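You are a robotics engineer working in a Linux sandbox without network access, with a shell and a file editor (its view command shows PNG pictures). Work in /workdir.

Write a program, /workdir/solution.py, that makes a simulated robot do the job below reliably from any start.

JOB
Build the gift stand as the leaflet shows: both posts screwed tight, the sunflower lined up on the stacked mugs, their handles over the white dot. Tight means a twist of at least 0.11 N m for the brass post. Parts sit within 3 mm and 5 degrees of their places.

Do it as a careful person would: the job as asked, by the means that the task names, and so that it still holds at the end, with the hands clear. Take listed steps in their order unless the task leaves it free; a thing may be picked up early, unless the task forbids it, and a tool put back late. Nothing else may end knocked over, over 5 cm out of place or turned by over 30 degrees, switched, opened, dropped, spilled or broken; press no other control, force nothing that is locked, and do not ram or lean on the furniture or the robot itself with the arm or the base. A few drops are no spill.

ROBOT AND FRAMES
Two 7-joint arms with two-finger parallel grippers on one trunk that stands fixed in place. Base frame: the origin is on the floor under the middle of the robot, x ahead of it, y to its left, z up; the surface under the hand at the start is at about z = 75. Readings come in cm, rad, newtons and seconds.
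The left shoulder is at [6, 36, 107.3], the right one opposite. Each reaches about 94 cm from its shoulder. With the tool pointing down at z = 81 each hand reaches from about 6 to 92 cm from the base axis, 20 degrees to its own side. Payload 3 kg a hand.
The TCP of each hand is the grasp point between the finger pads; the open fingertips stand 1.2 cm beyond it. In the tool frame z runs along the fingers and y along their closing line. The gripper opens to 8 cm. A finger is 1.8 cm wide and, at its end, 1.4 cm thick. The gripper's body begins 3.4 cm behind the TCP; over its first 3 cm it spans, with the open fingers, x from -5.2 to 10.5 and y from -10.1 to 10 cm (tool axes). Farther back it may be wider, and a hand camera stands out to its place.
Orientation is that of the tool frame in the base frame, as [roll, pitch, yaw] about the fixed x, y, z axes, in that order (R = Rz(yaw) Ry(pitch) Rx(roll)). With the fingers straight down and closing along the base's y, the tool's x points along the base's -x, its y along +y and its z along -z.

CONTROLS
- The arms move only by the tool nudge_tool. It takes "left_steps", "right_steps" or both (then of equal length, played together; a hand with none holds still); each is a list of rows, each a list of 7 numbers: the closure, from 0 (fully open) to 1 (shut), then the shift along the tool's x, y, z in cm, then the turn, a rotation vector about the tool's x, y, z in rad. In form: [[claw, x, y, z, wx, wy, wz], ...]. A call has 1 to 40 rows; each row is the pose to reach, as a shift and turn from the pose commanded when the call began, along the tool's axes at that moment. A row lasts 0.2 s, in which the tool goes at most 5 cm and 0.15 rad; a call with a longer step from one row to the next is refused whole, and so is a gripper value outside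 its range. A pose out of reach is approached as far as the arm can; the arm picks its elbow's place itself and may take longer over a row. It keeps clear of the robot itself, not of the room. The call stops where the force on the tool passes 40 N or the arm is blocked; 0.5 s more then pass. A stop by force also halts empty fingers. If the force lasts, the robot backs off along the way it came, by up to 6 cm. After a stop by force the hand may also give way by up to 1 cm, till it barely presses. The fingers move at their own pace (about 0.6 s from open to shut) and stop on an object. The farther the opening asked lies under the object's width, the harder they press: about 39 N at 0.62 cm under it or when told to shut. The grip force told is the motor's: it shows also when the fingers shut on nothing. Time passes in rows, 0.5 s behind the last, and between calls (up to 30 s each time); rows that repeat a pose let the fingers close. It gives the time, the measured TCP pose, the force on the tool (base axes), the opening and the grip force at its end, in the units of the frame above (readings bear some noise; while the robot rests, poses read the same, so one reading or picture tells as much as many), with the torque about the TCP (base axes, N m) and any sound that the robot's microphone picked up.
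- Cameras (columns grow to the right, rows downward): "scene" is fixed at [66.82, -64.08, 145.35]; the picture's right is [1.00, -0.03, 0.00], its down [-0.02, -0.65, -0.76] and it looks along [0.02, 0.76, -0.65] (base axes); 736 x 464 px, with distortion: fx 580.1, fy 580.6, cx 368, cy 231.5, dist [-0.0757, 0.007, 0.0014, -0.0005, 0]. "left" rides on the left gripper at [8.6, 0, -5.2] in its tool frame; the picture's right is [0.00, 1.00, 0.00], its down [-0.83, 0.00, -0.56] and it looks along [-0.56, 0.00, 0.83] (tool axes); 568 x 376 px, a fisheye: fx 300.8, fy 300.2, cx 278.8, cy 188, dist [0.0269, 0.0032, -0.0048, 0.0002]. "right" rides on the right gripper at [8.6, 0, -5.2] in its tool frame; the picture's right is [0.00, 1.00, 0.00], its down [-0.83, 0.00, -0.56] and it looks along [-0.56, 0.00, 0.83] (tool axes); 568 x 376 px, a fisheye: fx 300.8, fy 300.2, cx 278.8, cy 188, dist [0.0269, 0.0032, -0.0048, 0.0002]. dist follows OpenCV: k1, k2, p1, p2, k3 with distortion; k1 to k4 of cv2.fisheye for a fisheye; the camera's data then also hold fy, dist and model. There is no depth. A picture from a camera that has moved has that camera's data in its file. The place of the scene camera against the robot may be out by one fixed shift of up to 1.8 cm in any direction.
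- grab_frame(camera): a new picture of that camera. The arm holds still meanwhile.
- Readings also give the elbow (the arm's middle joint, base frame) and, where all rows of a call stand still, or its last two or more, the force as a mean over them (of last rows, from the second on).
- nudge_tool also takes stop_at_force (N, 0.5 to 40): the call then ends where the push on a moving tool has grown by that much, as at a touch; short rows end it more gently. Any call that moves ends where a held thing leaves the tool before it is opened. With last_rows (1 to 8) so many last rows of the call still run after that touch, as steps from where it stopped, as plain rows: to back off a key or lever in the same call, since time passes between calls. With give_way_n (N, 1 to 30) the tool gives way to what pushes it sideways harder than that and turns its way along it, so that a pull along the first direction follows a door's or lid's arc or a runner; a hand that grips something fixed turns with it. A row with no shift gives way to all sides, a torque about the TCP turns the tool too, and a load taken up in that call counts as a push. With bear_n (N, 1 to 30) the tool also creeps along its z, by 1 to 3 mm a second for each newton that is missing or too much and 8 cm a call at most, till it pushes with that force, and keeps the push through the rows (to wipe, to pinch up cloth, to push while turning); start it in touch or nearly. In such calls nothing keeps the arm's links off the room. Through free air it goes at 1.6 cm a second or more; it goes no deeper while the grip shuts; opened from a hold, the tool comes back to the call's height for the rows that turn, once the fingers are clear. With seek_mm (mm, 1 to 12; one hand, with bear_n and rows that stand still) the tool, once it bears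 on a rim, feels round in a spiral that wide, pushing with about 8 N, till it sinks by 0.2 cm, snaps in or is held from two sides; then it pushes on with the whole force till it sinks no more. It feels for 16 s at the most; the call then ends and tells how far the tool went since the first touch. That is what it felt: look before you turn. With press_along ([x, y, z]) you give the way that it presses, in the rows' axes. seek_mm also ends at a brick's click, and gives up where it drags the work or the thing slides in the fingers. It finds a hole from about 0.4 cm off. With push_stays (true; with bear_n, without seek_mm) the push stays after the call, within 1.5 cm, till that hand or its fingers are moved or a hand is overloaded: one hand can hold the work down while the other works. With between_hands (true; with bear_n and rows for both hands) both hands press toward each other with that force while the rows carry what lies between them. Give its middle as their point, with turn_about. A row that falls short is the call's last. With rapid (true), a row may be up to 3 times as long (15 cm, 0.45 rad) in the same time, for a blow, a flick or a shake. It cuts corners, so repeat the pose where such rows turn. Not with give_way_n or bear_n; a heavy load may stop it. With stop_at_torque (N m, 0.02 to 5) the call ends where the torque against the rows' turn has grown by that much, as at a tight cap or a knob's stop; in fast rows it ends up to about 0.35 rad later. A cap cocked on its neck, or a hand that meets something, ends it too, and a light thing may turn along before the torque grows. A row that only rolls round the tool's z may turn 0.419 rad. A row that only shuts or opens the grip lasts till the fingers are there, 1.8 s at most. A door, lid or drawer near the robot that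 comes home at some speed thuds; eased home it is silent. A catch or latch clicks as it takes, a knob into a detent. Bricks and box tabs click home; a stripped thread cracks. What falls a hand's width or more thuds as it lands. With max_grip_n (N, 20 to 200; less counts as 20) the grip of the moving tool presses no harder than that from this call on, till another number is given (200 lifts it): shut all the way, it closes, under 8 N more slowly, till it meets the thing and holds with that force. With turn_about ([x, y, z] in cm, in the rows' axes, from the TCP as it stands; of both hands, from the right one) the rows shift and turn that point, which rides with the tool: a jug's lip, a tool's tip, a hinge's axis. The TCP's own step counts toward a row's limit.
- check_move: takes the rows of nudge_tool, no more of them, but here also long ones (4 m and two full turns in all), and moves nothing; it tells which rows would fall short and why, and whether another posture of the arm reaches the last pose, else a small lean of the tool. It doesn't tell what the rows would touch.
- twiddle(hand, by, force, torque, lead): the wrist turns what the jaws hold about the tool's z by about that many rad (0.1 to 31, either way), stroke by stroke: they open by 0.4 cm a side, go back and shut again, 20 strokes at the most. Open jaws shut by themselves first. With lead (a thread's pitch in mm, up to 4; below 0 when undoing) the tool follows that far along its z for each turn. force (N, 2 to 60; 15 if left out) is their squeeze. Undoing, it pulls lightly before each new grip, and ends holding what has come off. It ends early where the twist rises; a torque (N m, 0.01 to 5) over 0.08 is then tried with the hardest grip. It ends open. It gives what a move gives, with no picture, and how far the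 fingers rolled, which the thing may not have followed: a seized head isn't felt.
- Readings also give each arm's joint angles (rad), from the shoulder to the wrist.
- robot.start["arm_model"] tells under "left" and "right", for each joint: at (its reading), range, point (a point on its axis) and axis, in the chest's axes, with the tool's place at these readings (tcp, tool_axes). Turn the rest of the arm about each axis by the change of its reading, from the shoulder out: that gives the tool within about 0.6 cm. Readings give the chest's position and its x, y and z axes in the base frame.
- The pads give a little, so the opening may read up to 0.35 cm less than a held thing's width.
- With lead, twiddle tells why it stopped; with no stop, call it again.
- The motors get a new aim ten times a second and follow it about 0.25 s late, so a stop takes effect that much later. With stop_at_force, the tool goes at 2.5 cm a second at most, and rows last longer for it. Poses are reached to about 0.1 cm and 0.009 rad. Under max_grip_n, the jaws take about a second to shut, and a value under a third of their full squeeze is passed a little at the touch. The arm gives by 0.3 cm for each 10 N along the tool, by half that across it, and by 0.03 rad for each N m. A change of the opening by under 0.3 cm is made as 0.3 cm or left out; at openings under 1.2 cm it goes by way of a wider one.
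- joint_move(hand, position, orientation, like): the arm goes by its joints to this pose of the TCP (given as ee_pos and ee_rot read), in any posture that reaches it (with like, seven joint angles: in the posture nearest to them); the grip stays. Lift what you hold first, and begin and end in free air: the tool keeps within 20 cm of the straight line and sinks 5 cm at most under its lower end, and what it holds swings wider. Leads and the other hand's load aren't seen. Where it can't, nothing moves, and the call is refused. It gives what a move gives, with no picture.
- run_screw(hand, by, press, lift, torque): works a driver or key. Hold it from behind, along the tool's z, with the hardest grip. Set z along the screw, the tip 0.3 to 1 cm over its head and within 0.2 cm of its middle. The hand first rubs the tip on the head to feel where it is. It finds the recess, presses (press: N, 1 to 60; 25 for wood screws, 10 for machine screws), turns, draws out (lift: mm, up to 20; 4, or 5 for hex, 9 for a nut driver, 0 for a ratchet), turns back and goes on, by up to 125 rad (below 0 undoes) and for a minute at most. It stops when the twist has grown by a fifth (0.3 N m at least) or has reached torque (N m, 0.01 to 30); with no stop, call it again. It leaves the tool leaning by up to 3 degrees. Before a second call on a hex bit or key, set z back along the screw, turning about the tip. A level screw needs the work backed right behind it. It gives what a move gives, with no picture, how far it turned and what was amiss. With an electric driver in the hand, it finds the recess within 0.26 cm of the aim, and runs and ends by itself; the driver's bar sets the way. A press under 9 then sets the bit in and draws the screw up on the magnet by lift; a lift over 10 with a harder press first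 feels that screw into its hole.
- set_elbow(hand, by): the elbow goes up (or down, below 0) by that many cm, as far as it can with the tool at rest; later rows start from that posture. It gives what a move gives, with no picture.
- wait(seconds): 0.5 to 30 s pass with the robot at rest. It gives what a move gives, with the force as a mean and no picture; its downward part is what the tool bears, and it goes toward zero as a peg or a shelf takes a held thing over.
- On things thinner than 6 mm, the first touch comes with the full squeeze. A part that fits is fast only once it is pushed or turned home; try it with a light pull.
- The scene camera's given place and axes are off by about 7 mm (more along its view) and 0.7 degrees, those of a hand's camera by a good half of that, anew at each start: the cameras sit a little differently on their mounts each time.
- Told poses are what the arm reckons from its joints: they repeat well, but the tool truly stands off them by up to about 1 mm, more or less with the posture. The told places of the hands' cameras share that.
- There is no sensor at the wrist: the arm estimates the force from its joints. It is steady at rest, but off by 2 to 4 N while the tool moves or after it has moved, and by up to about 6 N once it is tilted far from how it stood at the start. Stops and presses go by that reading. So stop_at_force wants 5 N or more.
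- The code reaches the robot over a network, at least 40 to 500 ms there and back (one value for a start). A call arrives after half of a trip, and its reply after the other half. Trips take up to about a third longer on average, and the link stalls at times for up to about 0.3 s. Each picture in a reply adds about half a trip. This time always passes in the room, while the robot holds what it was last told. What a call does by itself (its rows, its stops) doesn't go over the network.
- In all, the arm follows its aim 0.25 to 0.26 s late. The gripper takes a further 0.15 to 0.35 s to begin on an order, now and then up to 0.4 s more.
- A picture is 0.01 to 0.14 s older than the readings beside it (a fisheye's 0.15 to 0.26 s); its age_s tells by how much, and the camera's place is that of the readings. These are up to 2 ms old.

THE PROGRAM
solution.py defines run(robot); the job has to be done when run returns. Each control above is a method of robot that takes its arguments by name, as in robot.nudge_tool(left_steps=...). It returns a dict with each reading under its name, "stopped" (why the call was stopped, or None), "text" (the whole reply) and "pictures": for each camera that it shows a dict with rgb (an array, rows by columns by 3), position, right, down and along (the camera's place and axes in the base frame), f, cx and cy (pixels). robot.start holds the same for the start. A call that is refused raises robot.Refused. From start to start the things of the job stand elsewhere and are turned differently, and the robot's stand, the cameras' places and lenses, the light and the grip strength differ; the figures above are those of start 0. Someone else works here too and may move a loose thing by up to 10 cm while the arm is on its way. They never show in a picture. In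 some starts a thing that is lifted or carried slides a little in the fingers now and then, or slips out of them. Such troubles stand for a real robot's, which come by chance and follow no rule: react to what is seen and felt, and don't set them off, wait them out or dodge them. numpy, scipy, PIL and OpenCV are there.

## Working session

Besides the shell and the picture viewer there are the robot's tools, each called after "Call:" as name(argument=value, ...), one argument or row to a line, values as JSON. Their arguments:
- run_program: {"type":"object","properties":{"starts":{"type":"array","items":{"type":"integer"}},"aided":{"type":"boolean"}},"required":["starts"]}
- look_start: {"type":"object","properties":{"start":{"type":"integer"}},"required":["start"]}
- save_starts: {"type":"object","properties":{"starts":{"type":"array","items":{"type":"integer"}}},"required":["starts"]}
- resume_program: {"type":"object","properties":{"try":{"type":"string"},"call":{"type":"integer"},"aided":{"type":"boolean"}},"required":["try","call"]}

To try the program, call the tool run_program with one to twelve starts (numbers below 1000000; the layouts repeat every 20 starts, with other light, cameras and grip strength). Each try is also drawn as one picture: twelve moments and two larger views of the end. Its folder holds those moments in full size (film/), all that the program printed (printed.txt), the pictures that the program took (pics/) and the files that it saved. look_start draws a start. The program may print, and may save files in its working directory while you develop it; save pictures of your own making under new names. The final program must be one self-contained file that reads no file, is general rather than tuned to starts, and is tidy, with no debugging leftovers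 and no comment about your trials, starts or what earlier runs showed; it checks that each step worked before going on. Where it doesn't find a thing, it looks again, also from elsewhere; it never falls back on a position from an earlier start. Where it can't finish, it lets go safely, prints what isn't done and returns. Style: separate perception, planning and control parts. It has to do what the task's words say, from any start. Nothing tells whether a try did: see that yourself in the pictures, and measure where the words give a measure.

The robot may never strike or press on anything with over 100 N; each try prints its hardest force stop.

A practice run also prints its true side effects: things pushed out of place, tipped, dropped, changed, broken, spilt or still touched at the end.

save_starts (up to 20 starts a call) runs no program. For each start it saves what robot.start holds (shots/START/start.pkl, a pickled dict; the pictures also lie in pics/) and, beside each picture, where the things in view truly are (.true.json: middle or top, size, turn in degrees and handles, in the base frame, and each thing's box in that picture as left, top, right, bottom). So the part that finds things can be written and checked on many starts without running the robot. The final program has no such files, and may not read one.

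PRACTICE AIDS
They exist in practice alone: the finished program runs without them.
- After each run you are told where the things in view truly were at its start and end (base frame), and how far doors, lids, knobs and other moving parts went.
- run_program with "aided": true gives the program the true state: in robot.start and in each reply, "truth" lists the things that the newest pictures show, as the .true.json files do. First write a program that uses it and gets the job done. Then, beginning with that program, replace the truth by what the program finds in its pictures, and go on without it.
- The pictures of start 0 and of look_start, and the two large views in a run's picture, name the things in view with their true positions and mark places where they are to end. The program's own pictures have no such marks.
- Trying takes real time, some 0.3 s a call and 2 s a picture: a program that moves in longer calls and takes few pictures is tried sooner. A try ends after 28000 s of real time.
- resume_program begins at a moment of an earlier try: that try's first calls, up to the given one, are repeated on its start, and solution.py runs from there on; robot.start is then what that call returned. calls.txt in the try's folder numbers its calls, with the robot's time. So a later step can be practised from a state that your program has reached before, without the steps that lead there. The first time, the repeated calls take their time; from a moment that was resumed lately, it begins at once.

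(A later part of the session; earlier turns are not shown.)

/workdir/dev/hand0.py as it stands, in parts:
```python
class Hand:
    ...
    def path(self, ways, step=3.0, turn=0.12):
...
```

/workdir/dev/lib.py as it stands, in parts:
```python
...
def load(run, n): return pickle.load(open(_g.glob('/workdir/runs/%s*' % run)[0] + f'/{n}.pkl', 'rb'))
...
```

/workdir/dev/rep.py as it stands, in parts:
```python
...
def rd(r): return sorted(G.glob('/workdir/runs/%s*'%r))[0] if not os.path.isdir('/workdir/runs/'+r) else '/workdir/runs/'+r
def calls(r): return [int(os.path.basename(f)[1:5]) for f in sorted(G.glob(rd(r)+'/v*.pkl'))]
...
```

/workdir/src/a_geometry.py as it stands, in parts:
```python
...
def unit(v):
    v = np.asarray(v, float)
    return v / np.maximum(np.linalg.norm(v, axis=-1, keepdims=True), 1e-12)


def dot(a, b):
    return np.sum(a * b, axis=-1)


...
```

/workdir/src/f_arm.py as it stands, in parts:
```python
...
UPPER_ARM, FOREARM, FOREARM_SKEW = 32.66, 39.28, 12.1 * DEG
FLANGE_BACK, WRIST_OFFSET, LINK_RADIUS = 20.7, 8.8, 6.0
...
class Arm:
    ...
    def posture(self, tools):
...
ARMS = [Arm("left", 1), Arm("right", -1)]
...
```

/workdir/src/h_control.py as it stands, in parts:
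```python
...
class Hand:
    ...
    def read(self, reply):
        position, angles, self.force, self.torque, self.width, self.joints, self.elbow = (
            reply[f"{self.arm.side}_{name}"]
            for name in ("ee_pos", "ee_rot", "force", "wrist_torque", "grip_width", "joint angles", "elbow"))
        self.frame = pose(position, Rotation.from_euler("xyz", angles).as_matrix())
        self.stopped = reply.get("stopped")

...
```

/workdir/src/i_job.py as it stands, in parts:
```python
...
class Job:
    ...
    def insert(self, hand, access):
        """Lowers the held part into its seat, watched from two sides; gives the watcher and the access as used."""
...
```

```bash
cd /workdir; cut -c1-200 runs/033_start96/log.txt; echo; grep -v contest runs/033_start84/log.txt | awk -F'[# ]' '$2>=612 && $2<712' | grep -v carrier | sed -e 's/F \[.*T \[[^]]*\]//' | cut -c1-250 | uniq -f2 | head -70
```

```text
#2 3s     l 12 c0.00  [46.03, 40.97, 105.97] F [0.9, -2.1, -1.7] T [0.34, 0.1, -0.18] w 8.01 J [-0.  -0.4 -0.1  2.5 -0.   1.   0. ] E1 
#4 6s     r 8 c0.00  [45.96, -41.04, 106.0] F [1.0, -0.6, -0.1] T [0.01, 0.14, 0.04] w 8.01 J [-0.  -0.4 -0.1  2.5 -0.   1.   0. ] E1 
#7 10s     l 2 c0.00  [46.01, 40.97, 105.98] F [1.8, -1.7, -1.4] T [0.16, 0.19, -0.24] w 8.01 J [-0.  -0.4 -0.1  2.5 -0.   1.   0. ] E1 
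#8 11s UNTWIST [-0.028, -0.431, -0.091, 2.543, -0.044, 1.026, 0.033] [-0.117, -0.429, -0.005, 2.543, -0.002, 1.026, 0.0] ['left_joint angles: [-0.117, -0.429, -0.005, 2.543, -0.002, 1.026, 0.0]', 'rig
#8 11s MISHAP the left arm has no clear way

#614 1372s seated bar 0.68 off [-0.05  0.03  0.12 -0.31 -0.09  0.04] TRUE [85.8, 3.7, 96.6] yaw -89.0 tilt 0 z [96.0, 97.2]
#614 1372s STEP spoon 1 cpu 233
#614 1372s approach spoon 3 r az4 p23D w0.4 s1.9
#615 1378s     r 1 c0.78  [73.47, 3.57, 108.42]  w 1.82 J [ 0.9  0.5 -0.4  1.5 -0.2  0.6  0.7] E4 
#617 1382s     l 17 c0.50  [46.02, 41.11, 106.08]  w 3.97 J [-0.5 -0.5  0.4  2.5  0.2  1.  -0.2] E5 
#619 1386s     r 11 c0.78  [69.3, -17.26, 89.43]  w 1.82 J [ 0.5  0.5 -0.2  2.1 -0.1  0.2  0.4] E3 
#621 1387s seated spoon 3 0.52 off [0. 0. 0. 0. 0. 0.] TRUE [71.5, -17.0, 80.6] yaw -90.0 tilt 2 z [75.4, 85.8]
#622 1389s     r 1 c0.78  [69.39, -17.11, 89.43]  w 1.82 J [ 0.5  0.5 -0.2  2.1 -0.1  0.2  0.4] E3 
#623 1392s     r 11 c0.78 {'stop_at_force': 8.0} [71.38, -16.99, 84.9]  w 1.82 J [ 0.5  0.6 -0.2  2.  -0.   0.2  0.4] E4 
#624 1394s     r 1 c1.00  [71.41, -16.99, 84.88]  w 0.35 J [ 0.5  0.6 -0.2  2.  -0.   0.2  0.4] E4 
#625 1398s     r 16 c1.00 {'stop_at_force': 15.0} [71.4, -17.04, 92.32]  w 0.35 J [ 0.5  0.5 -0.2  2.  -0.1  0.3  0.4] E3 
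#625 1398s put spoon 3 r az0 p25D w0.4 s1.9 [85.9  -4.43 90.06 -0.31 -0.09  0.99] w 0.35
#627 1402s     r 13 c1.00  [85.5, -4.4, 109.69]  w 0.35 J [ 0.5  0.9 -0.2  0.7 -0.   1.1  0.4] E1 
#629 1407s     l 17 c0.50  [80.8, 14.59, 114.16]  w 3.97 J [-0.2  0.6  0.5  1.2  0.2  1.1 -1.2] E4 
#630 1408s     l 1 c0.00  [80.79, 14.59, 114.17]  w 7.97 J [-0.2  0.6  0.5  1.2  0.3  1.1 -1.2] E4 
#630 1408s watch [-8. 29.  8.]
#634 1412s held spoon 3 0.78 [ 85.74  -4.46 100.3   -0.07   0.65   0.68] moved [-0.1  -0.01  0.08  0.12  0.45 -0.01] TRUE [85.7, -4.5, 105.5] yaw -89.0 tilt 0 z [100.3, 110.7]
#635 1417s     r 7 c1.00 {'stop_at_force': 6.0} [85.67, -4.27, 107.07]  w 0.35 J [ 0.5  0.9 -0.2  0.8 -0.   1.   0.4] E1 
#636 1424s     r 33 c1.00 {'stop_at_force': 6.0} [85.68, -4.27, 99.6]  w 0.35 J [ 0.5  0.9 -0.2  1.  -0.1  0.8  0.4] E1 
#636 1424s lower True dz 0.08 F [-1.7, 0.9, 3.0]
#637 1425s     r 1 c0.84  [85.68, -4.27, 99.6]  w 1.34 J [ 0.5  0.9 -0.2  1.  -0.1  0.8  0.4] E1 
#638 1428s     r 11 c0.84 {'stop_at_force': 10.0} [83.53, -4.3, 104.13]  w 1.34 J [ 0.5  0.8 -0.2  1.1 -0.1  0.8  0.4] E2 
#642 1431s seated spoon 3 0.70 off [-0.06 -0.    0.01  0.2  -0.13 -8.8 ] TRUE [85.9, -4.3, 95.2] yaw -89.0 tilt 0 z [90.0, 100.4]
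#642 1431s MISHAP the spoon 3 sits off its place
#642 1431s STEP spoon 1 cpu 243
#642 1431s approach spoon 3 r az-7 p35D w0.4 s2.2
#643 1438s     r 1 c0.78  [83.54, -4.27, 104.13]  w 1.82 J [ 0.5  0.8 -0.2  1.1 -0.1  0.8  0.4] E2 
#645 1443s     l 16 c0.00  [46.08, 41.1, 106.05]  w 7.97 J [-0.5 -0.5  0.4  2.5  0.2  1.  -1.2] E5 
#647 1444s     r 3 c0.78  [82.64, -3.92, 103.72]  w 1.82 J [ 0.7  0.7 -0.3  1.3 -0.2  0.6  0.7] E4 
#649 1446s seated spoon 3 0.81 off [ 0.03 -0.02 -0.03 -0.47  0.01 -0.  ] TRUE [85.9, -4.3, 95.2] yaw -89.0 tilt 0 z [90.0, 100.4]
#650 1448s     r 1 c0.78  [82.71, -3.94, 103.59]  w 1.82 J [ 0.7  0.7 -0.3  1.3 -0.2  0.6  0.7] E4 
#651 1451s     r 10 c0.78 {'stop_at_force': 8.0} [85.58, -4.27, 99.55]  w 1.82 J [ 0.6  0.9 -0.3  1.1 -0.2  0.6  0.7] E3 
#652 1452s     r 1 c1.00  [85.57, -4.27, 99.57]  w 0.35 J [ 0.6  0.9 -0.3  1.1 -0.2  0.6  0.7] E3 
#653 1457s     r 22 c1.00 {'stop_at_force': 15.0} [85.65, -4.32, 110.03]  w 0.35 J [ 0.6  0.8 -0.3  1.  -0.2  0.8  0.6] E2 
#653 1457s put spoon 3 r az2 p35D w0.4 s1.3 [86.12 -6.99 90.07  0.13 -0.1   1.61] w 0.35
#655 1459s     r 3 c1.00  [85.68, -7.01, 109.77]  w 0.35 J [ 0.5  0.7 -0.2  1.2 -0.1  0.7  0.4] E2 
#657 1465s     l 17 c0.00  [81.04, 11.99, 114.15]  w 7.97 J [-0.1  0.7  0.5  1.1  0.2  1.1 -1.1] E4 
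#657 1465s watch [-8. 29.  8.]
#661 1468s held spoon 3 0.77 [ 86.07  -6.95 100.29   0.31   0.     1.39] moved [-0.08 -0.01  0.04  0.05  0.3  -0.03] TRUE [86.1, -7.0, 105.4] yaw -89.0 tilt 0 z [100.2, 110.6]
#662 1473s     r 7 c1.00 {'stop_at_force': 6.0} [85.7, -7.02, 107.11]  w 0.35 J [ 0.5  0.7 -0.2  1.2 -0.1  0.6  0.4] E2 
#663 1480s     r 33 c1.00 {'stop_at_force': 6.0} [85.69, -6.99, 99.66]  w 0.35 J [ 0.5  0.8 -0.2  1.3 -0.1  0.5  0.5] E3 
#663 1480s lower True dz 0.09 F [-0.8, 0.2, 5.1]
#664 1481s     r 1 c0.84  [85.69, -6.99, 99.66]  w 1.34 J [ 0.5  0.8 -0.2  1.3 -0.1  0.5  0.5] E3 
#665 1484s     r 10 c0.84 {'stop_at_force': 10.0} [82.84, -7.08, 103.72]  w 1.34 J [ 0.6  0.7 -0.3  1.4 -0.1  0.5  0.5] E3 
#669 1487s seated spoon 3 0.74 off [ 0.  0.  0. -0.  0. -0.] TRUE [86.1, -7.0, 95.2] yaw -89.0 tilt 0 z [90.0, 100.4]
#669 1487s STEP spoon 1 cpu 253
#669 1487s approach spoon 2 r az3 p34D w0.4 s1.7
#670 1493s     r 1 c0.78  [82.83, -7.06, 103.73]  w 1.82 J [ 0.6  0.7 -0.3  1.4 -0.1  0.5  0.5] E3 
#672 1497s     l 17 c0.00  [46.12, 41.02, 105.93]  w 7.97 J [-0.5 -0.5  0.4  2.5  0.2  1.  -1.2] E6 
#673 1497s check: right hand would fall short: row 25, 26, 27 (row 25: joint 7 at its end (1 is at the shoulder); short by 0.5 cm and 0.122 rad; another posture of the arm reaches the last pose)
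#675 1505s     r 26 c0.78  [63.41, -17.3, 92.68]  w 1.82 J [ 0.5  0.3 -0.3  2.3 -1.   0.  -0.8] E3 
#676 1509s     r 16 c0.78  [63.39, -17.3, 89.96]  w 1.82 J [ 0.3  0.3 -0.1  2.2 -1.4  0.1 -2.4] E3 
#677 1514s     r 16 c0.78  [63.38, -17.25, 87.25]  w 1.82 J [ 0.9  0.6 -0.8  1.9 -2.  -0.3 -3.3] E9 
#678 1516s     r 5 c0.78  [63.44, -17.37, 86.57]  w 1.82 J [ 0.8  0.6 -0.6  1.9 -2.3 -0.2 -3.6] E8 
#680 1518s seated spoon 2 0.58 off [0. 0. 0. 0. 0. 0.] TRUE [68.2, -17.0, 80.6] yaw -90.0 tilt 2 z [75.4, 85.8]
#681 1519s     r 1 c0.78  [63.24, -17.33, 86.64]  w 1.82 J [ 0.8  0.6 -0.6  1.9 -2.3 -0.2 -3.6] E8 
#682 1522s     r 10 c0.78 {'stop_at_force': 8.0} [67.87, -17.04, 84.88]  w 1.82 J [ 0.7  0.8 -0.6  1.7 -2.4 -0.3 -3.5] E8 
#683 1523s     r 1 c1.00  [67.9, -17.06, 84.92]  w 0.35 J [ 0.7  0.8 -0.6  1.7 -2.4 -0.3 -3.4] E9 
#684 1527s     r 16 c1.00 {'stop_at_force': 15.0} [67.91, -17.02, 92.39]  w 0.35 J [ 0.8  0.7 -0.8  1.6 -2.4 -0.5 -3.3] E12 
#684 1527s put spoon 2 r az1 p35D w0.4 s1.3 [86.   -4.3  90.08  0.03 -0.11  1.22] w 0.35
#685 1527s check: right hand would fall short: row 2, 3, 4, 5, 6, 7, 8, 9, 10, 11, 12, 13 (row 2: joint 5, 6 at its end (1 is at the shoulder); short by 0.7 cm and 0.0 rad; another posture of the arm reaches the last pose)
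#686 1527s check: right hand would fall short: row 5, 6, 7, 8, 9, 10, 11, 12, 13, 14, 15 (row 5: joint 5, 6 at its end (1 is at the shoulder); short by 3.1 cm and 0.017 rad; another posture of the arm reaches the last pose)
#687 1527s check: right hand would fall short: row 3, 4, 5, 6, 7, 8, 9, 10, 11, 12, 13, 14, 15 (row 3: joint 5, 6 at its end (1 is at the shoulder); short by 2.4 cm and 0.0 rad; another posture of the arm reaches the last pose)
#688 1527s check: right hand would fall short: row 2, 3, 4, 5, 6, 7, 8, 9, 10, 11, 12, 13, 14 (row 2: joint 5, 6 at its end (1 is at the shoulder); short by 0.7 cm and 0.0 rad; another posture of the arm reaches the last pose)
#689 1527s check: right hand would fall short: row 3, 4, 5, 6, 7, 8, 9, 10, 11, 12, 13, 14, 15 (row 3: joint 5, 6 at its end (1 is at the shoulder); short by 1.8 cm and 0.0 rad; another posture of the arm reaches the last pose)
#690 1527s check: right hand would fall short: row 2, 3, 4, 5, 6, 7, 8, 9, 10, 11, 12, 13, 14, 15 (row 2: joint 5, 6 at its end (1 is at the shoulder); short by 0.7 cm and 0.0 rad; another posture of the arm reaches the last pose)
#691 1527s check: right hand would fall short: row 5, 6, 7, 8, 9, 10, 11, 12, 13, 14, 15, 16, 17 (row 5: joint 5, 6 at its end (1 is at the shoulder); short by 2.6 cm and 0.0 rad; another posture of the arm reaches the last pose)
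#692 1527s check: right hand would fall short: row 4, 5, 6, 7, 8, 9, 10, 11, 12, 13, 14, 15, 16 (row 4: joint 5, 6 at its end (1 is at the shoulder); short by 0.6 cm and 0.0 rad; another posture of the arm reaches the last pose)
#693 1527s check: right hand would fall short: row 3, 4, 5, 6, 7, 8, 9, 10, 11, 12, 13, 14, 15, 16 (row 3: joint 5, 6 at its end (1 is at the shoulder); short by 1.8 cm and 0.0 rad; another posture of the arm reaches the last pose)
#694 1527s check: right hand would fall short: row 3, 4, 5, 6, 7, 8, 9, 10, 11, 12, 13, 14, 15, 16, 17, 18 (row 3: joint 5, 6 at its end (1 is at the shoulder); short by 1.8 cm and 0.0 rad; another posture of the arm reaches the last pose)
```

```bash
cd /workdir; cat dev/lib.py | head -30; cat > /tmp/wr.py <<'E'
import sys; sys.path.insert(0,'/workdir/dev')
from rep import *
import re
def model(arm,tools):
    fingers = tools[..., :3, 2]
    flange = tools[..., :3, 3] - FLANGE_BACK * fingers
    forearm = unit(flange - arm.shoulder) - 0.2 * Z
    for _ in range(4):
        outward = unit(forearm - dot(forearm, fingers)[..., None] * fingers)
        wrist = flange - WRIST_OFFSET * outward
        stretch, ahead = np.linalg.norm(wrist - arm.shoulder, axis=-1), unit(wrist - arm.shoulder)
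        up = unit(Z - ahead[..., 2:] * ahead)
        cosine = (stretch ** 2 + FOREARM ** 2 - UPPER_ARM ** 2) / (2 * stretch * FOREARM)
        rise = np.arccos(np.minimum(cosine, 1))[..., None]
        forearm = ahead * np.cos(rise + FOREARM_SKEW) - up * np.sin(rise + FOREARM_SKEW)
    bend = np.arccos(np.clip(dot(forearm, fingers), -1, 1))
    swivel = np.arccos(np.clip(dot(unit(np.cross(forearm, fingers)), np.cross(up, ahead)), -1, 1))
    return bend,swivel
seen=set()
for r in ['033_start%d'%s for s in (81,95,90,86,84,92)]:
    L=[(int(m[1]),m[2],m[3],m[4]) for m in re.finditer(r'#(\d+) \S+     ([lr]) .* J \[([^]]*)\] E(\d+)',open(rd(r)+'/log.txt').read())]
    for n in calls(r):
        S=pickle.load(open(rd(r)+'/v%04d.pkl'%n,'rb'))['state']
        for a in ARMS:
            last=[x for x in L if x[0]<n and x[1]==a.side[0]]
            if not last or (r,last[-1][0]) in seen: continue
            seen.add((r,last[-1][0])); J=np.array(last[-1][2].split(),float); t=S['hands'][a.side]['tool']; b,s=model(a,t); p=a.posture(t)
            if b<.33 or abs(J[4])>1.6 or J[5]<.25 or int(last[-1][3])>9: print(r[-2:],n,a.side[0],t[:3,3].round(),'f',t[:3,2].round(2),'bend %.2f sw %.2f roll %.1f ease %.2f'%(b,s,p.roll,p.ease),'J',J,'E',last[-1][3])
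E
./py /tmp/wr.py
```

```text
import glob as _g, pickle, sys, time
for _f in sorted(_g.glob('/workdir/src/*.py')): exec(compile(open(_f).read(), _f, 'exec'))
np.set_printoptions(precision=2, suppress=True, linewidth=180)
def load(run, n): return pickle.load(open(_g.glob('/workdir/runs/%s*' % run)[0] + f'/{n}.pkl', 'rb'))
def bgr(im, g=0.75): return (255 * np.clip(im[:, :, ::-1], 0, 1) ** g).astype(np.uint8).copy()
def overlay(view, things, sc=3, crop=True, pad=15, size=None):
    trs = [trace(view, t) for t in things]
    px = np.concatenate([t.pixels for t in trs] + [view.project(t.surface()) for t in things if crop == 'all'])
    h, w = view.image.shape[:2]; x0, y0, x1, y1 = 0, 0, w, h
    if crop and len(px):
        x0, y0 = np.clip(px.min(0) - pad, 0, [w - 2, h - 2]).astype(int); x1, y1 = np.clip(px.max(0) + pad, [x0 + 1, y0 + 1], [w, h]).astype(int)
    if size: sc = min(size[0] / (x1 - x0), size[1] / (y1 - y0))
    im = cv2.resize(bgr(view.image[y0:y1, x0:x1]), None, fx=sc, fy=sc, interpolation=cv2.INTER_CUBIC)
    for t in trs:
        if not len(t.points): continue
        m, c = nearest_edges(view, t, 2)
        for p, mi, ci in zip(t.pixels, m, c):
            q = ((p - [x0, y0] + 0.5) * sc - 0.5)
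            cv2.circle(im, tuple((q * 16).astype(int).tolist()), 18, (0, 255, 0) if ci > 0.3 and abs(mi) < 0.9 else (0, 0, 255), -1, cv2.LINE_AA, 4)
    if size: im = np.pad(im, ((0, max(0, size[1] - im.shape[0])), (0, max(0, size[0] - im.shape[1])), (0, 0)))[:size[1], :size[0]]
    return im
def grid(view, o, a, b, ar, br, s=50, g=0.75, step=1):
    o, a, b = map(lambda x: np.array(x, float), (o, a, b))
    P = o + (ar[0] + np.arange(int((ar[1] - ar[0]) * s)) / s)[None, :, None] * a + (br[1] - np.arange(int((br[1] - br[0]) * s)) / s)[:, None, None] * b
    im = bgr(cv2.remap(view.image, view.project(P).astype(np.float32), None, cv2.INTER_CUBIC), g)
    for u in range(int(np.ceil(ar[0])), int(ar[1]) + 1, step):
        x = int(round((u - ar[0]) * s)); cv2.putText(im, str(u), (x + 2, 12), 0, 0.4, (0, 255, 255), 1)
        for v in range(int(np.ceil(br[0])), int(br[1]) + 1, step): cv2.drawMarker(im, (x, int(round((br[1] - v) * s))), (0, 0, 255), 0, 5, 1)
    for v in range(int(np.ceil(br[0])), int(br[1]) + 1, step): cv2.putText(im, str(v), (2, int((br[1] - v) * s) - 2), 0, 0.4, (0, 255, 255), 1)
    return im
81 17 l [ 75.  24. 103.] f [ 0.55 -0.1  -0.83] bend 0.24 sw 0.01 roll 3.2 ease 0.31 J [-0.3  0.4  0.5  2.  -0.4  0.3 -2.8] E 5
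81 21 l [ 62.  19. 100.] f [ 0.55  0.1  -0.83] bend 0.32 sw 0.86 roll 1.8 ease 0.48 J [-0.2  0.1  0.5  2.3 -1.   0.3 -1.8] E 1
81 39 r [ 63.  -2. 101.] f [ 0.54  0.14 -0.83] bend 0.25 sw 0.56 roll 2.2 ease 0.34 J [ 0.3  0.2  0.2  2.1 -0.7  0.3 -2.3] E 1
81 340 l [80.  9. 84.] f [ 0.51 -0.43 -0.75] bend 0.27 sw 0.79 roll -1.2 ease 0.39 J [ 0.6  0.9 -0.3  1.4  1.5  0.3  1.6] E 4
81 348 l [78. 11. 84.] f [ 0.51 -0.44 -0.74] bend 0.27 sw 0.94 roll -1.0 ease 0.38 J [ 0.6  0.8 -0.2  1.6  1.6  0.3  1.5] E 3
81 428 l [80.  9. 93.] f [ 0.51 -0.43 -0.75] bend 0.27 sw 0.82 roll -1.7 ease 0.38 J [ 0.5  0.7 -0.2  1.6  1.1  0.3  1.9] E 2
81 436 l [78. 11. 93.] f [ 0.51 -0.44 -0.74] bend 0.27 sw 0.88 roll -1.5 ease 0.37 J [ 0.5  0.6 -0.1  1.7  1.2  0.3  1.7] E 1
81 487 l [60. 21. 97.] f [ 0.4  -0.39 -0.83] bend 0.30 sw 0.99 roll 1.6 ease 0.45 J [ 1.   0.1 -0.7  2.4  1.1  0.3 -1.5] E 1
81 515 l [63.  8. 94.] f [ 0.48 -0.28 -0.83] bend 0.31 sw 0.08 roll 2.3 ease 0.46 J [ 0.7  0.3 -0.1  2.2  0.8  0.  -0.8] E 5
81 571 r [52.  9. 97.] f [ 0.54  0.14 -0.83] bend 0.34 sw 0.88 roll -1.4 ease 0.54 J [-1.4 -0.5  2.2  2.2  0.1  0.2  0.6] E 12
81 599 l [56. -7. 81.] f [ 0.17  0.   -0.99] bend 0.51 sw 0.23 roll -0.9 ease 0.90 J [ 1.3  0.8 -0.6  1.8  0.6  0.6  0.4] E 12
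81 1022 r [ 66.  -5. 105.] f [ 0.54  0.15 -0.83] bend 0.30 sw 0.37 roll 2.6 ease 0.45 J [ 0.3  0.2  0.2  2.  -0.5  0.3 -2.5] E 1
81 1035 l [ 65.  16. 104.] f [ 0.56 -0.   -0.83] bend 0.29 sw 0.57 roll 2.2 ease 0.41 J [ 0.1  0.1  0.2  2.2 -0.6  0.3 -2.3] E 0
95 21 l [ 44.   6. 100.] f [ 0.55 -0.1  -0.83] bend 0.29 sw 0.93 roll 1.6 ease 0.43 J [ 0.1 -0.2  0.5  2.7 -0.8  0.2 -1.9] E 4
95 39 r [ 45. -15. 101.] f [ 0.56  0.05 -0.83] bend 0.24 sw 0.80 roll 1.7 ease 0.32 J [ 0.4 -0.4  0.1  2.8 -0.9  0.2 -2. ] E 1
95 54 l [ 75.  18. 103.] f [ 0.55 -0.09 -0.83] bend 0.26 sw 0.17 roll 2.9 ease 0.36 J [-0.1  0.4  0.3  1.9 -0.5  0.3 -2.7] E 3
95 58 l [ 61.  13. 100.] f [ 0.56 -0.   -0.83] bend 0.26 sw 0.76 roll 1.9 ease 0.36 J [ 0.   0.1  0.3  2.3 -0.9  0.3 -2. ] E 1
95 73 r [ 75. -10. 104.] f [ 0.54  0.14 -0.83] bend 0.32 sw 0.17 roll 2.9 ease 0.50 J [ 0.2  0.4  0.1  1.8 -0.3  0.3 -2.8] E 1
95 77 r [ 62.  -7. 101.] f [ 0.56  0.05 -0.83] bend 0.29 sw 0.72 roll 2.0 ease 0.42 J [ 0.4  0.2  0.   2.2 -0.8  0.3 -2.1] E 0
95 460 l [57. 16. 83.] f [ 0.52 -0.43 -0.74] bend 0.28 sw 2.34 roll -0.4 ease 0.41 J [ 0.4  0.4 -0.   2.2  2.4  0.3  0.5] E 1
95 470 l [81.  4. 93.] f [ 0.52 -0.42 -0.74] bend 0.24 sw 0.67 roll -1.9 ease 0.31 J [ 0.6  0.8 -0.1  1.5  1.   0.3  2.1] E 2
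95 478 l [78.  6. 93.] f [ 0.51 -0.43 -0.75] bend 0.24 sw 0.68 roll -1.6 ease 0.32 J [ 0.5  0.7 -0.1  1.6  1.1  0.2  1.9] E 1
95 582 r [53.  7. 97.] f [ 0.54  0.14 -0.83] bend 0.32 sw 0.89 roll -1.4 ease 0.50 J [ 0.2  0.3  0.5  2.1 -1.1  0.4  1.4] E 4
95 599 r [63. -1. 86.] f [-0.01  0.35 -0.94] bend 0.61 sw 0.56 roll 1.5 ease 1.00 J [-0.4  1.   1.   1.8 -0.7  0.7 -0.7] E 20
95 629 r [81. -7. 86.] f [-0.01  0.37 -0.93] bend 1.01 sw 0.43 roll 1.5 ease 1.00 J [-0.2  1.3  0.9  1.  -0.6  1.  -1.1] E 10
95 638 r [81. -9. 87.] f [-0.    0.36 -0.93] bend 1.00 sw 0.42 roll 1.5 ease 1.00 J [-0.2  1.2  0.9  1.1 -0.6  1.  -1.1] E 11
95 699 r [ 69. -17.  90.] f [ 0.4  -0.   -0.92] bend 0.26 sw 0.42 roll -0.8 ease 0.36 J [ 0.3  0.5 -0.   2.1 -0.4  0.3  0.7] E 0
95 727 r [ 66. -17.  89.] f [ 0.4  -0.01 -0.92] bend 0.23 sw 0.53 roll -0.9 ease 0.29 J [ 0.3  0.4 -0.1  2.2 -0.5  0.2  0.8] E 1
90 17 l [ 74.  16. 103.] f [ 0.55 -0.1  -0.83] bend 0.25 sw 0.22 roll 2.8 ease 0.34 J [-0.2  0.4  0.5  2.  -0.6  0.3 -2.6] E 5
90 21 l [ 59.  11. 100.] f [ 0.56  0.   -0.83] bend 0.29 sw 0.83 roll 1.8 ease 0.42 J [-0.1  0.1  0.5  2.3 -1.   0.3 -1.9] E 1
90 35 r [ 74. -12. 104.] f [ 0.54  0.15 -0.83] bend 0.29 sw 0.14 roll 2.9 ease 0.42 J [ 0.1  0.4  0.3  1.9 -0.4  0.3 -2.8] E 3
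90 39 r [ 60.  -9. 101.] f [ 0.56  0.05 -0.83] bend 0.26 sw 0.72 roll 2.0 ease 0.37 J [ 0.2  0.1  0.3  2.3 -0.9  0.3 -2. ] E 1
90 355 l [61. 10. 83.] f [ 0.27 -0.61 -0.75] bend 0.46 sw 1.64 roll -0.8 ease 0.80 J [-0.5  0.8  1.   2.2  1.  -0.1  1.2] E 17
90 471 l [59. -9. 87.] f [ 0.94  0.01 -0.35] bend 0.87 sw 1.99 roll 0.6 ease 1.00 J [ 1.   0.6 -0.2  1.9 -1.9  0.8 -0.6] E 2
90 479 l [55. -9. 84.] f [ 0.94  0.01 -0.35] bend 0.95 sw 1.97 roll 0.5 ease 1.00 J [ 1.   0.6 -0.1  2.  -1.9  0.9 -0.5] E 2
90 488 l [56.  1. 85.] f [ 0.82  0.   -0.57] bend 0.62 sw 2.03 roll 0.5 ease 1.00 J [ 0.9  0.5 -0.2  2.1 -2.   0.6 -0.5] E 2
90 554 r [53.  7. 98.] f [ 0.54  0.15 -0.83] bend 0.31 sw 0.88 roll -1.4 ease 0.48 J [ 0.2  0.3  0.5  2.1 -1.1  0.4  1.4] E 4
90 571 r [63. -3. 86.] f [ 0.    0.17 -0.98] bend 0.65 sw 0.25 roll 1.3 ease 1.00 J [-0.3  0.8  0.9  1.8 -0.7  0.8 -0.7] E 16
90 582 l [53.  0. 98.] f [ 0.54 -0.15 -0.83] bend 0.24 sw 0.80 roll -1.5 ease 0.31 J [-1.3 -0.3  2.   2.4  0.2  0.1  0.3] E 12
90 611 r [66. 18. 79.] f [ 0.18  0.18 -0.97] bend 0.64 sw 0.03 roll 3.2 ease 1.00 J [ 0.2  1.4  1.   1.1 -1.2  0.9 -2.8] E 13
90 619 r [65. 17. 81.] f [ 0.18  0.19 -0.97] bend 0.60 sw 0.04 roll 3.2 ease 1.00 J [ 0.1  1.3  1.   1.2 -1.2  0.9 -2.7] E 14
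90 669 r [ 63. -17.  89.] f [ 0.4   0.02 -0.92] bend 0.18 sw 0.45 roll -1.0 ease 0.17 J [ 0.2  0.3  0.1  2.3 -0.6  0.2  0.9] E 0
90 729 r [ 63. -17.  87.] f [ 0.55  0.02 -0.83] bend 0.22 sw 0.64 roll 3.6 ease 0.24 J [ 0.9  0.6 -0.7  1.9 -2.3 -0.3 -3.5] E 9
90 759 r [ 68. -17.  93.] f [ 0.55  0.02 -0.83] bend 0.23 sw 0.39 roll -1.9 ease 0.28 J [ 0.9  0.7 -0.8  1.6 -2.5 -0.5 -3.3] E 12
90 769 r [ 63. -17.  87.] f [ 0.55  0.02 -0.83] bend 0.22 sw 0.63 roll 3.5 ease 0.26 J [ 0.8  0.6 -0.6  1.9 -2.5 -0.2 -3.3] E 8
90 775 r [ 65. -18.  89.] f [ 0.57  0.13 -0.81] bend 0.21 sw 0.16 roll 3.2 ease 0.24 J [ 0.5  0.5 -0.3  1.8 -2.6 -0.2 -3.6] E 2
90 805 r [ 68. -17.  92.] f [ 0.57  0.14 -0.81] bend 0.31 sw 0.05 roll 3.3 ease 0.46 J [ 0.5  0.6 -0.4  1.7 -2.6 -0.3 -3.5] E 3
90 815 r [ 65. -18.  89.] f [ 0.57  0.15 -0.81] bend 0.20 sw 0.10 roll 3.1 ease 0.22 J [ 0.4  0.5 -0.2  1.8 -2.6 -0.2 -3.6] E 1
90 846 r [ 65. -18.  89.] f [ 0.53  0.07 -0.84] bend 0.27 sw 0.21 roll 0.4 ease 0.37 J [ 0.9  0.7 -0.9  1.9 -1.9 -0.4 -0.8] E 11
90 876 r [ 67. -17.  92.] f [ 0.53  0.07 -0.84] bend 0.24 sw 0.07 roll 1.1 ease 0.31 J [ 0.9  0.7 -0.9  1.7 -2.1 -0.5 -0.5] E 13
90 886 r [ 65. -18.  90.] f [ 0.52  0.07 -0.85] bend 0.27 sw 0.18 roll 0.5 ease 0.39 J [ 0.9  0.6 -0.8  1.8 -2.1 -0.4 -0.6] E 10
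90 916 r [ 65. -18.  89.] f [ 0.53  0.07 -0.85] bend 0.27 sw 0.21 roll 0.4 ease 0.37 J [ 0.9  0.6 -0.8  1.9 -2.1 -0.4 -0.6] E 9
90 946 r [ 67. -17.  92.] f [ 0.53  0.07 -0.85] bend 0.24 sw 0.09 roll 1.1 ease 0.32 J [ 0.9  0.7 -0.9  1.7 -2.1 -0.5 -0.5] E 13
90 953 r [ 67. -18.  94.] f [ 0.52  0.07 -0.85] bend 0.20 sw 0.06 roll 1.5 ease 0.22 J [ 0.9  0.7 -0.9  1.7 -2.2 -0.6 -0.4] E 14
90 961 r [ 65. -18.  91.] f [ 0.52  0.07 -0.85] bend 0.27 sw 0.10 roll 0.7 ease 0.38 J [ 0.9  0.6 -0.8  1.8 -2.1 -0.5 -0.5] E 11
90 970 r [ 65. -18.  90.] f [ 0.53  0.07 -0.85] bend 0.27 sw 0.20 roll 0.4 ease 0.38 J [ 0.9  0.6 -0.8  1.8 -2.1 -0.4 -0.6] E 9
90 1000 r [ 67. -17.  92.] f [ 0.53  0.07 -0.85] bend 0.24 sw 0.08 roll 1.1 ease 0.31 J [ 0.9  0.7 -0.9  1.7 -2.1 -0.5 -0.5] E 13
90 1009 r [ 67. -17.  92.] f [ 0.54  0.07 -0.84] bend 0.25 sw 0.08 roll 1.0 ease 0.33 J [ 0.9  0.7 -0.9  1.7 -2.1 -0.5 -0.5] E 12
90 1016 r [ 65. -18.  89.] f [ 0.54  0.07 -0.84] bend 0.27 sw 0.22 roll 0.4 ease 0.37 J [ 0.8  0.6 -0.8  1.9 -2.1 -0.4 -0.6] E 9
90 1022 r [ 65. -18.  89.] f [ 0.53  0.07 -0.84] bend 0.27 sw 0.22 roll 0.4 ease 0.37 J [ 0.8  0.6 -0.8  1.9 -2.1 -0.4 -0.6] E 9
90 1052 r [ 68. -17.  92.] f [ 0.53  0.07 -0.84] bend 0.25 sw 0.08 roll 1.1 ease 0.32 J [ 0.9  0.7 -0.9  1.7 -2.1 -0.5 -0.5] E 13
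90 1062 r [ 65. -18.  89.] f [ 0.53  0.07 -0.84] bend 0.27 sw 0.21 roll 0.4 ease 0.37 J [ 0.9  0.6 -0.8  1.9 -2.1 -0.4 -0.6] E 9
86 17 l [ 75.  19. 103.] f [ 0.55 -0.09 -0.83] bend 0.26 sw 0.15 roll 2.9 ease 0.35 J [-0.2  0.4  0.5  1.9 -0.6  0.3 -2.6] E 5
86 21 l [ 61.  14. 100.] f [ 0.56 -0.   -0.83] bend 0.25 sw 0.75 roll 1.9 ease 0.34 J [-0.2  0.1  0.5  2.3 -1.   0.3 -2. ] E 1
86 39 r [ 62.  -6. 101.] f [ 0.56  0.05 -0.83] bend 0.30 sw 0.72 roll 2.0 ease 0.46 J [ 0.2  0.2  0.3  2.2 -0.9  0.3 -2. ] E 1
86 45 l [90. 17. 82.] f [ 0.7  -0.05 -0.71] bend 0.38 sw 0.13 roll 1.4 ease 0.06 J [ 0.3  1.2 -0.2  1.2 -0.3  0.  -2.6] E 8
86 58 r [70. 17. 89.] f [ 0.48  0.28 -0.83] bend 0.27 sw 0.32 roll -0.5 ease 0.38 J [ 0.8  0.9 -0.1  1.4 -0.1  0.3  0.3] E 2
86 202 l [ 46.  41. 106.] f [-0.  0. -1.] bend 1.03 sw 0.00 roll -0.0 ease 1.00 J [ 0.6 -0.5 -0.6  2.5 -0.4  1.1  0.3] E 11
86 231 l [ 46.  41. 106.] f [ 0.  0. -1.] bend 1.03 sw 0.00 roll 1.1 ease 1.00 J [ 0.6 -0.6 -0.7  2.5 -0.4  1.1 -0.7] E 12
86 352 l [69. 21. 82.] f [ 0.49  0.51 -0.71] bend 0.72 sw 1.33 roll 0.9 ease 1.00 J [ 0.9  0.8 -0.7  2.  -0.9  0.4 -1.1] E 11
86 371 l [77.  2. 83.] f [ 0.69  0.12 -0.71] bend 0.44 sw 1.28 roll 1.3 ease 0.75 J [ 0.8  0.9 -0.4  1.5 -0.9  0.2 -1.5] E 6
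86 427 l [76. 20. 83.] f [ 0.67 -0.06 -0.74] bend 0.19 sw 0.46 roll 0.1 ease 0.19 J [ 0.6  0.9 -0.6  1.8 -1.  -0.4 -1.8] E 7
86 448 l [ 62.  10. 104.] f [ 0.55 -0.09 -0.83] bend 0.26 sw 0.50 roll 2.3 ease 0.35 J [-0.1  0.1  0.5  2.3 -0.6  0.3 -2.3] E 1
86 455 r [ 63. -11. 105.] f [ 0.56  0.05 -0.83] bend 0.32 sw 0.57 roll 2.3 ease 0.48 J [ 0.4  0.1  0.   2.2 -0.6  0.3 -2.3] E 0
86 483 l [76. 20. 83.] f [ 0.66 -0.06 -0.74] bend 0.19 sw 0.43 roll 0.1 ease 0.20 J [ 0.6  0.9 -0.6  1.8 -1.  -0.4 -1.7] E 7
86 493 l [76. 20. 83.] f [ 0.66 -0.04 -0.75] bend 0.20 sw 0.51 roll 0.2 ease 0.22 J [ 0.6  0.9 -0.7  1.7 -1.1 -0.3 -1.7] E 8
86 506 l [81.  4. 93.] f [ 0.51 -0.43 -0.74] bend 0.25 sw 0.70 roll -1.9 ease 0.33 J [ 0.6  0.8 -0.2  1.5  1.1  0.3  2. ] E 2
86 516 l [80.  4. 93.] f [ 0.56 -0.47 -0.68] bend 0.27 sw 0.67 roll -1.2 ease 0.38 J [ 0.5  0.8 -0.1  1.5  1.3  0.2  1.8] E 2
86 523 l [80.  4. 93.] f [ 0.57 -0.47 -0.68] bend 0.27 sw 0.62 roll -1.1 ease 0.39 J [ 0.5  0.8 -0.   1.5  1.3  0.2  1.8] E 2
86 531 l [77.  7. 93.] f [ 0.58 -0.46 -0.68] bend 0.26 sw 0.72 roll -0.8 ease 0.36 J [0.4 0.7 0.1 1.6 1.4 0.1 1.6] E 2
86 645 r [53.  7. 97.] f [ 0.54  0.14 -0.83] bend 0.32 sw 0.88 roll -1.4 ease 0.49 J [ 0.4  0.3  0.4  2.2 -1.   0.4  1.4] E 2
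86 662 r [63. -0. 86.] f [-0.    0.17 -0.98] bend 0.68 sw 0.24 roll 1.2 ease 1.00 J [-0.2  0.8  0.8  1.8 -0.6  0.8 -0.7] E 13
86 673 l [53.  0. 97.] f [ 0.54 -0.15 -0.83] bend 0.24 sw 0.80 roll -1.5 ease 0.30 J [-1.3 -0.3  2.   2.4  0.2  0.1  0.3] E 12
86 697 r [ 46. -41. 106.] f [-0. -0. -1.] bend 1.03 sw 0.00 roll 1.2 ease 1.00 J [-1.  -0.6  0.8  2.5  0.4  1.1 -1.6] E 14
86 708 r [ 73.   4. 108.] f [ 0.55 -0.   -0.83] bend 0.69 sw 0.49 roll -0.9 ease 1.00 J [-1.7 -1.   1.8  1.5  0.9  0.8  0.2] E 18
86 730 r [ 69. -17.  90.] f [ 0.39  0.04 -0.92] bend 0.23 sw 0.30 roll -0.6 ease 0.29 J [ 0.2  0.5  0.   2.1 -0.4  0.2  0.6] E 1
86 789 r [ 63. -17.  87.] f [ 0.55  0.02 -0.83] bend 0.22 sw 0.65 roll 3.5 ease 0.26 J [ 0.8  0.6 -0.7  1.9 -2.3 -0.2 -3.5] E 9
86 819 r [ 68. -17.  92.] f [ 0.56  0.02 -0.83] bend 0.23 sw 0.39 roll -2.0 ease 0.14 J [ 0.9  0.7 -0.8  1.6 -2.5 -0.5 -3.3] E 12
86 826 r [ 68. -17.  93.] f [ 0.49  0.02 -0.87] bend 0.19 sw 0.49 roll -1.1 ease 0.19 J [ 0.7  0.7 -0.5  1.4 -2.8 -0.6 -3. ] E 12
84 17 l [ 75.  18. 103.] f [ 0.55 -0.1  -0.83] bend 0.26 sw 0.15 roll 2.9 ease 0.35 J [-0.2  0.4  0.5  1.9 -0.6  0.3 -2.6] E 5
84 21 l [ 61.  13. 100.] f [ 0.56 -0.   -0.83] bend 0.26 sw 0.78 roll 1.8 ease 0.36 J [-0.1  0.1  0.5  2.3 -1.   0.3 -1.9] E 1
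84 35 r [ 75. -10. 104.] f [ 0.54  0.15 -0.83] bend 0.32 sw 0.17 roll 2.9 ease 0.49 J [ 0.1  0.4  0.3  1.8 -0.4  0.4 -2.7] E 3
84 39 r [ 62.  -7. 101.] f [ 0.56  0.05 -0.83] bend 0.30 sw 0.72 roll 2.0 ease 0.43 J [ 0.2  0.2  0.3  2.2 -0.8  0.3 -2. ] E 1
84 536 l [63. -1. 86.] f [ 0.01 -0.17 -0.98] bend 0.68 sw 0.23 roll 1.2 ease 1.00 J [-0.1  0.8  0.7  1.7 -0.5  0.7 -0.7] E 12
84 565 l [63. -4. 86.] f [ 0.   -0.33 -0.94] bend 0.62 sw 0.49 roll 1.4 ease 1.00 J [-0.1  0.8  0.8  1.7 -0.4  0.6 -0.8] E 14
84 575 l [80. 11. 86.] f [ 0.01 -0.37 -0.93] bend 0.95 sw 0.46 roll 1.6 ease 1.00 J [-0.2  1.1  0.8  1.2 -0.4  0.9 -1.2] E 10
84 584 l [80. 13. 86.] f [ 0.01 -0.38 -0.93] bend 0.95 sw 0.46 roll 1.6 ease 1.00 J [-0.3  1.1  0.8  1.2 -0.4  0.9 -1.2] E 10
84 594 r [ 46. -41. 106.] f [-0.  0. -1.] bend 1.03 sw 0.00 roll 0.3 ease 1.00 J [ 0.5 -0.5 -0.6  2.5 -0.3  1.1 -0. ] E 10
84 621 r [ 69. -17.  89.] f [ 0.4   0.03 -0.92] bend 0.23 sw 0.35 roll -0.6 ease 0.28 J [ 0.5  0.5 -0.2  2.1 -0.1  0.2  0.4] E 3
84 680 r [ 63. -17.  87.] f [ 0.55  0.03 -0.83] bend 0.21 sw 0.61 roll 3.5 ease 0.25 J [ 0.8  0.6 -0.6  1.9 -2.3 -0.2 -3.6] E 8
84 710 r [ 68. -17.  92.] f [ 0.55  0.03 -0.84] bend 0.23 sw 0.31 roll -1.9 ease 0.29 J [ 0.8  0.7 -0.8  1.6 -2.4 -0.5 -3.3] E 12
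84 720 r [ 63. -17.  87.] f [ 0.55  0.03 -0.83] bend 0.21 sw 0.63 roll 3.5 ease 0.25 J [ 0.8  0.6 -0.6  1.9 -2.4 -0.2 -3.4] E 8
84 727 r [ 62. -17.  89.] f [ 0.51  0.03 -0.86] bend 0.24 sw 0.39 roll 0.7 ease 0.32 J [ 1.1  0.7 -1.   2.  -2.  -0.5 -0.7] E 14
84 757 r [ 65. -17.  92.] f [ 0.51  0.03 -0.86] bend 0.22 sw 0.32 roll 1.3 ease 0.26 J [ 1.   0.7 -1.   1.8 -2.2 -0.5 -0.5] E 15
84 767 r [ 62. -17.  89.] f [ 0.5   0.04 -0.86] bend 0.25 sw 0.33 roll 0.7 ease 0.32 J [ 1.   0.6 -0.9  1.9 -2.1 -0.4 -0.6] E 12
84 773 r [ 62. -17.  89.] f [ 0.5   0.03 -0.87] bend 0.24 sw 0.33 roll 0.8 ease 0.32 J [ 1.   0.7 -0.9  1.9 -2.1 -0.4 -0.5] E 13
84 803 r [ 65. -17.  92.] f [ 0.5   0.04 -0.86] bend 0.21 sw 0.27 roll 1.3 ease 0.25 J [ 1.   0.7 -1.   1.8 -2.1 -0.5 -0.4] E 15
84 813 r [ 62. -18.  89.] f [ 0.5   0.02 -0.86] bend 0.24 sw 0.40 roll 0.8 ease 0.31 J [ 1.   0.7 -0.9  1.9 -2.1 -0.4 -0.5] E 13
84 819 r [ 62. -18.  90.] f [ 0.5   0.03 -0.86] bend 0.24 sw 0.35 roll 0.7 ease 0.32 J [ 1.   0.7 -0.9  1.9 -2.1 -0.4 -0.5] E 13
84 849 r [ 65. -17.  93.] f [ 0.5   0.03 -0.87] bend 0.19 sw 0.34 roll 1.6 ease 0.21 J [ 1.   0.7 -1.   1.7 -2.2 -0.6 -0.4] E 15
84 859 r [ 62. -17.  90.] f [ 0.5   0.04 -0.86] bend 0.25 sw 0.31 roll 0.7 ease 0.32 J [ 1.   0.6 -0.9  1.9 -2.2 -0.4 -0.5] E 12
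84 889 r [ 62. -17.  89.] f [ 0.5   0.04 -0.86] bend 0.24 sw 0.33 roll 0.7 ease 0.32 J [ 1.   0.6 -0.9  1.9 -2.2 -0.4 -0.5] E 12
84 919 r [ 65. -17.  93.] f [ 0.5   0.03 -0.86] bend 0.20 sw 0.32 roll 1.5 ease 0.22 J [ 1.   0.7 -1.   1.8 -2.2 -0.6 -0.4] E 15
84 929 r [ 62. -17.  90.] f [ 0.51  0.03 -0.86] bend 0.24 sw 0.37 roll 0.7 ease 0.32 J [ 1.   0.6 -0.9  1.9 -2.2 -0.4 -0.5] E 12
92 17 l [ 76.  18. 103.] f [ 0.55 -0.09 -0.83] bend 0.27 sw 0.16 roll 2.9 ease 0.37 J [-0.2  0.4  0.5  1.9 -0.6  0.3 -2.6] E 5
92 21 l [ 62.  13. 100.] f [ 0.56 -0.   -0.83] bend 0.26 sw 0.77 roll 1.8 ease 0.36 J [-0.1  0.1  0.5  2.3 -1.   0.3 -1.9] E 1
92 39 r [ 63.  -7. 101.] f [ 0.56  0.05 -0.83] bend 0.29 sw 0.71 roll 2.0 ease 0.41 J [ 0.2  0.2  0.3  2.2 -0.8  0.3 -2.1] E 1
92 332 l [69. 30. 83.] f [ 0.49 -0.45 -0.75] bend 0.42 sw 1.62 roll -0.8 ease 0.71 J [ 0.3  0.6 -0.3  2.   1.7  0.5  1. ] E 4
92 343 l [81.  4. 84.] f [ 0.53 -0.41 -0.75] bend 0.28 sw 0.44 roll -1.3 ease 0.40 J [ 0.6  1.  -0.2  1.3  1.3  0.3  1.8] E 4
92 351 l [78.  6. 84.] f [ 0.53 -0.41 -0.75] bend 0.29 sw 0.50 roll -0.9 ease 0.42 J [ 0.6  0.9 -0.2  1.5  1.4  0.2  1.7] E 4
92 362 l [62. 15. 83.] f [ 0.47  0.48 -0.74] bend 0.74 sw 1.24 roll 0.8 ease 1.00 J [ 1.1  0.6 -0.7  2.1 -0.8  0.5 -1. ] E 10
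92 420 l [61. 25. 83.] f [ 0.46  0.48 -0.74] bend 0.64 sw 1.43 roll 0.7 ease 1.00 J [ 1.   0.6 -0.7  2.2 -1.1  0.3 -0.9] E 10
92 466 l [74. -5. 86.] f [ 0.73  0.05 -0.68] bend 0.46 sw 1.32 roll 1.3 ease 0.79 J [ 0.9  0.9 -0.5  1.5 -0.9  0.2 -1.6] E 7
92 532 l [63. -1. 86.] f [ 0.   -0.33 -0.94] bend 0.60 sw 0.52 roll 1.5 ease 1.00 J [-0.1  0.7  0.7  1.8 -0.2  0.6 -1. ] E 11
92 561 l [ 46.  41. 106.] f [ 0.  0. -1.] bend 1.03 sw 0.00 roll 1.2 ease 1.00 J [-0.8 -0.5  0.6  2.5  0.3  1.1 -1.5] E 10
92 574 l [70. 37. 87.] f [ 0.14 -0.54 -0.83] bend 0.82 sw 0.86 roll 2.1 ease 1.00 J [-0.7  0.7  0.7  1.9  0.3  0.6 -1.8] E 10
92 591 l [61. 18. 81.] f [ 0.55  0.32 -0.77] bend 0.52 sw 1.56 roll 0.7 ease 0.93 J [ 1.3  0.8 -0.9  2.3 -0.6 -0.  -1.4] E 19
92 623 l [ 46.  41. 106.] f [ 0.01 -0.   -1.  ] bend 1.02 sw 0.00 roll 0.0 ease 1.00 J [ 0.8 -0.6 -0.8  2.5 -0.5  1.1  0.4] E 16
92 623 r [ 62. -17.  89.] f [ 0.51  0.02 -0.86] bend 0.24 sw 0.40 roll 0.8 ease 0.31 J [-0.   0.4  0.2  2.2 -1.3  0.2 -1.7] E 4
92 656 r [ 69. -17.  89.] f [ 0.5   0.   -0.86] bend 0.21 sw 0.45 roll 1.5 ease 0.25 J [-0.   0.5  0.3  2.  -1.1  0.2 -1.9] E 3
```

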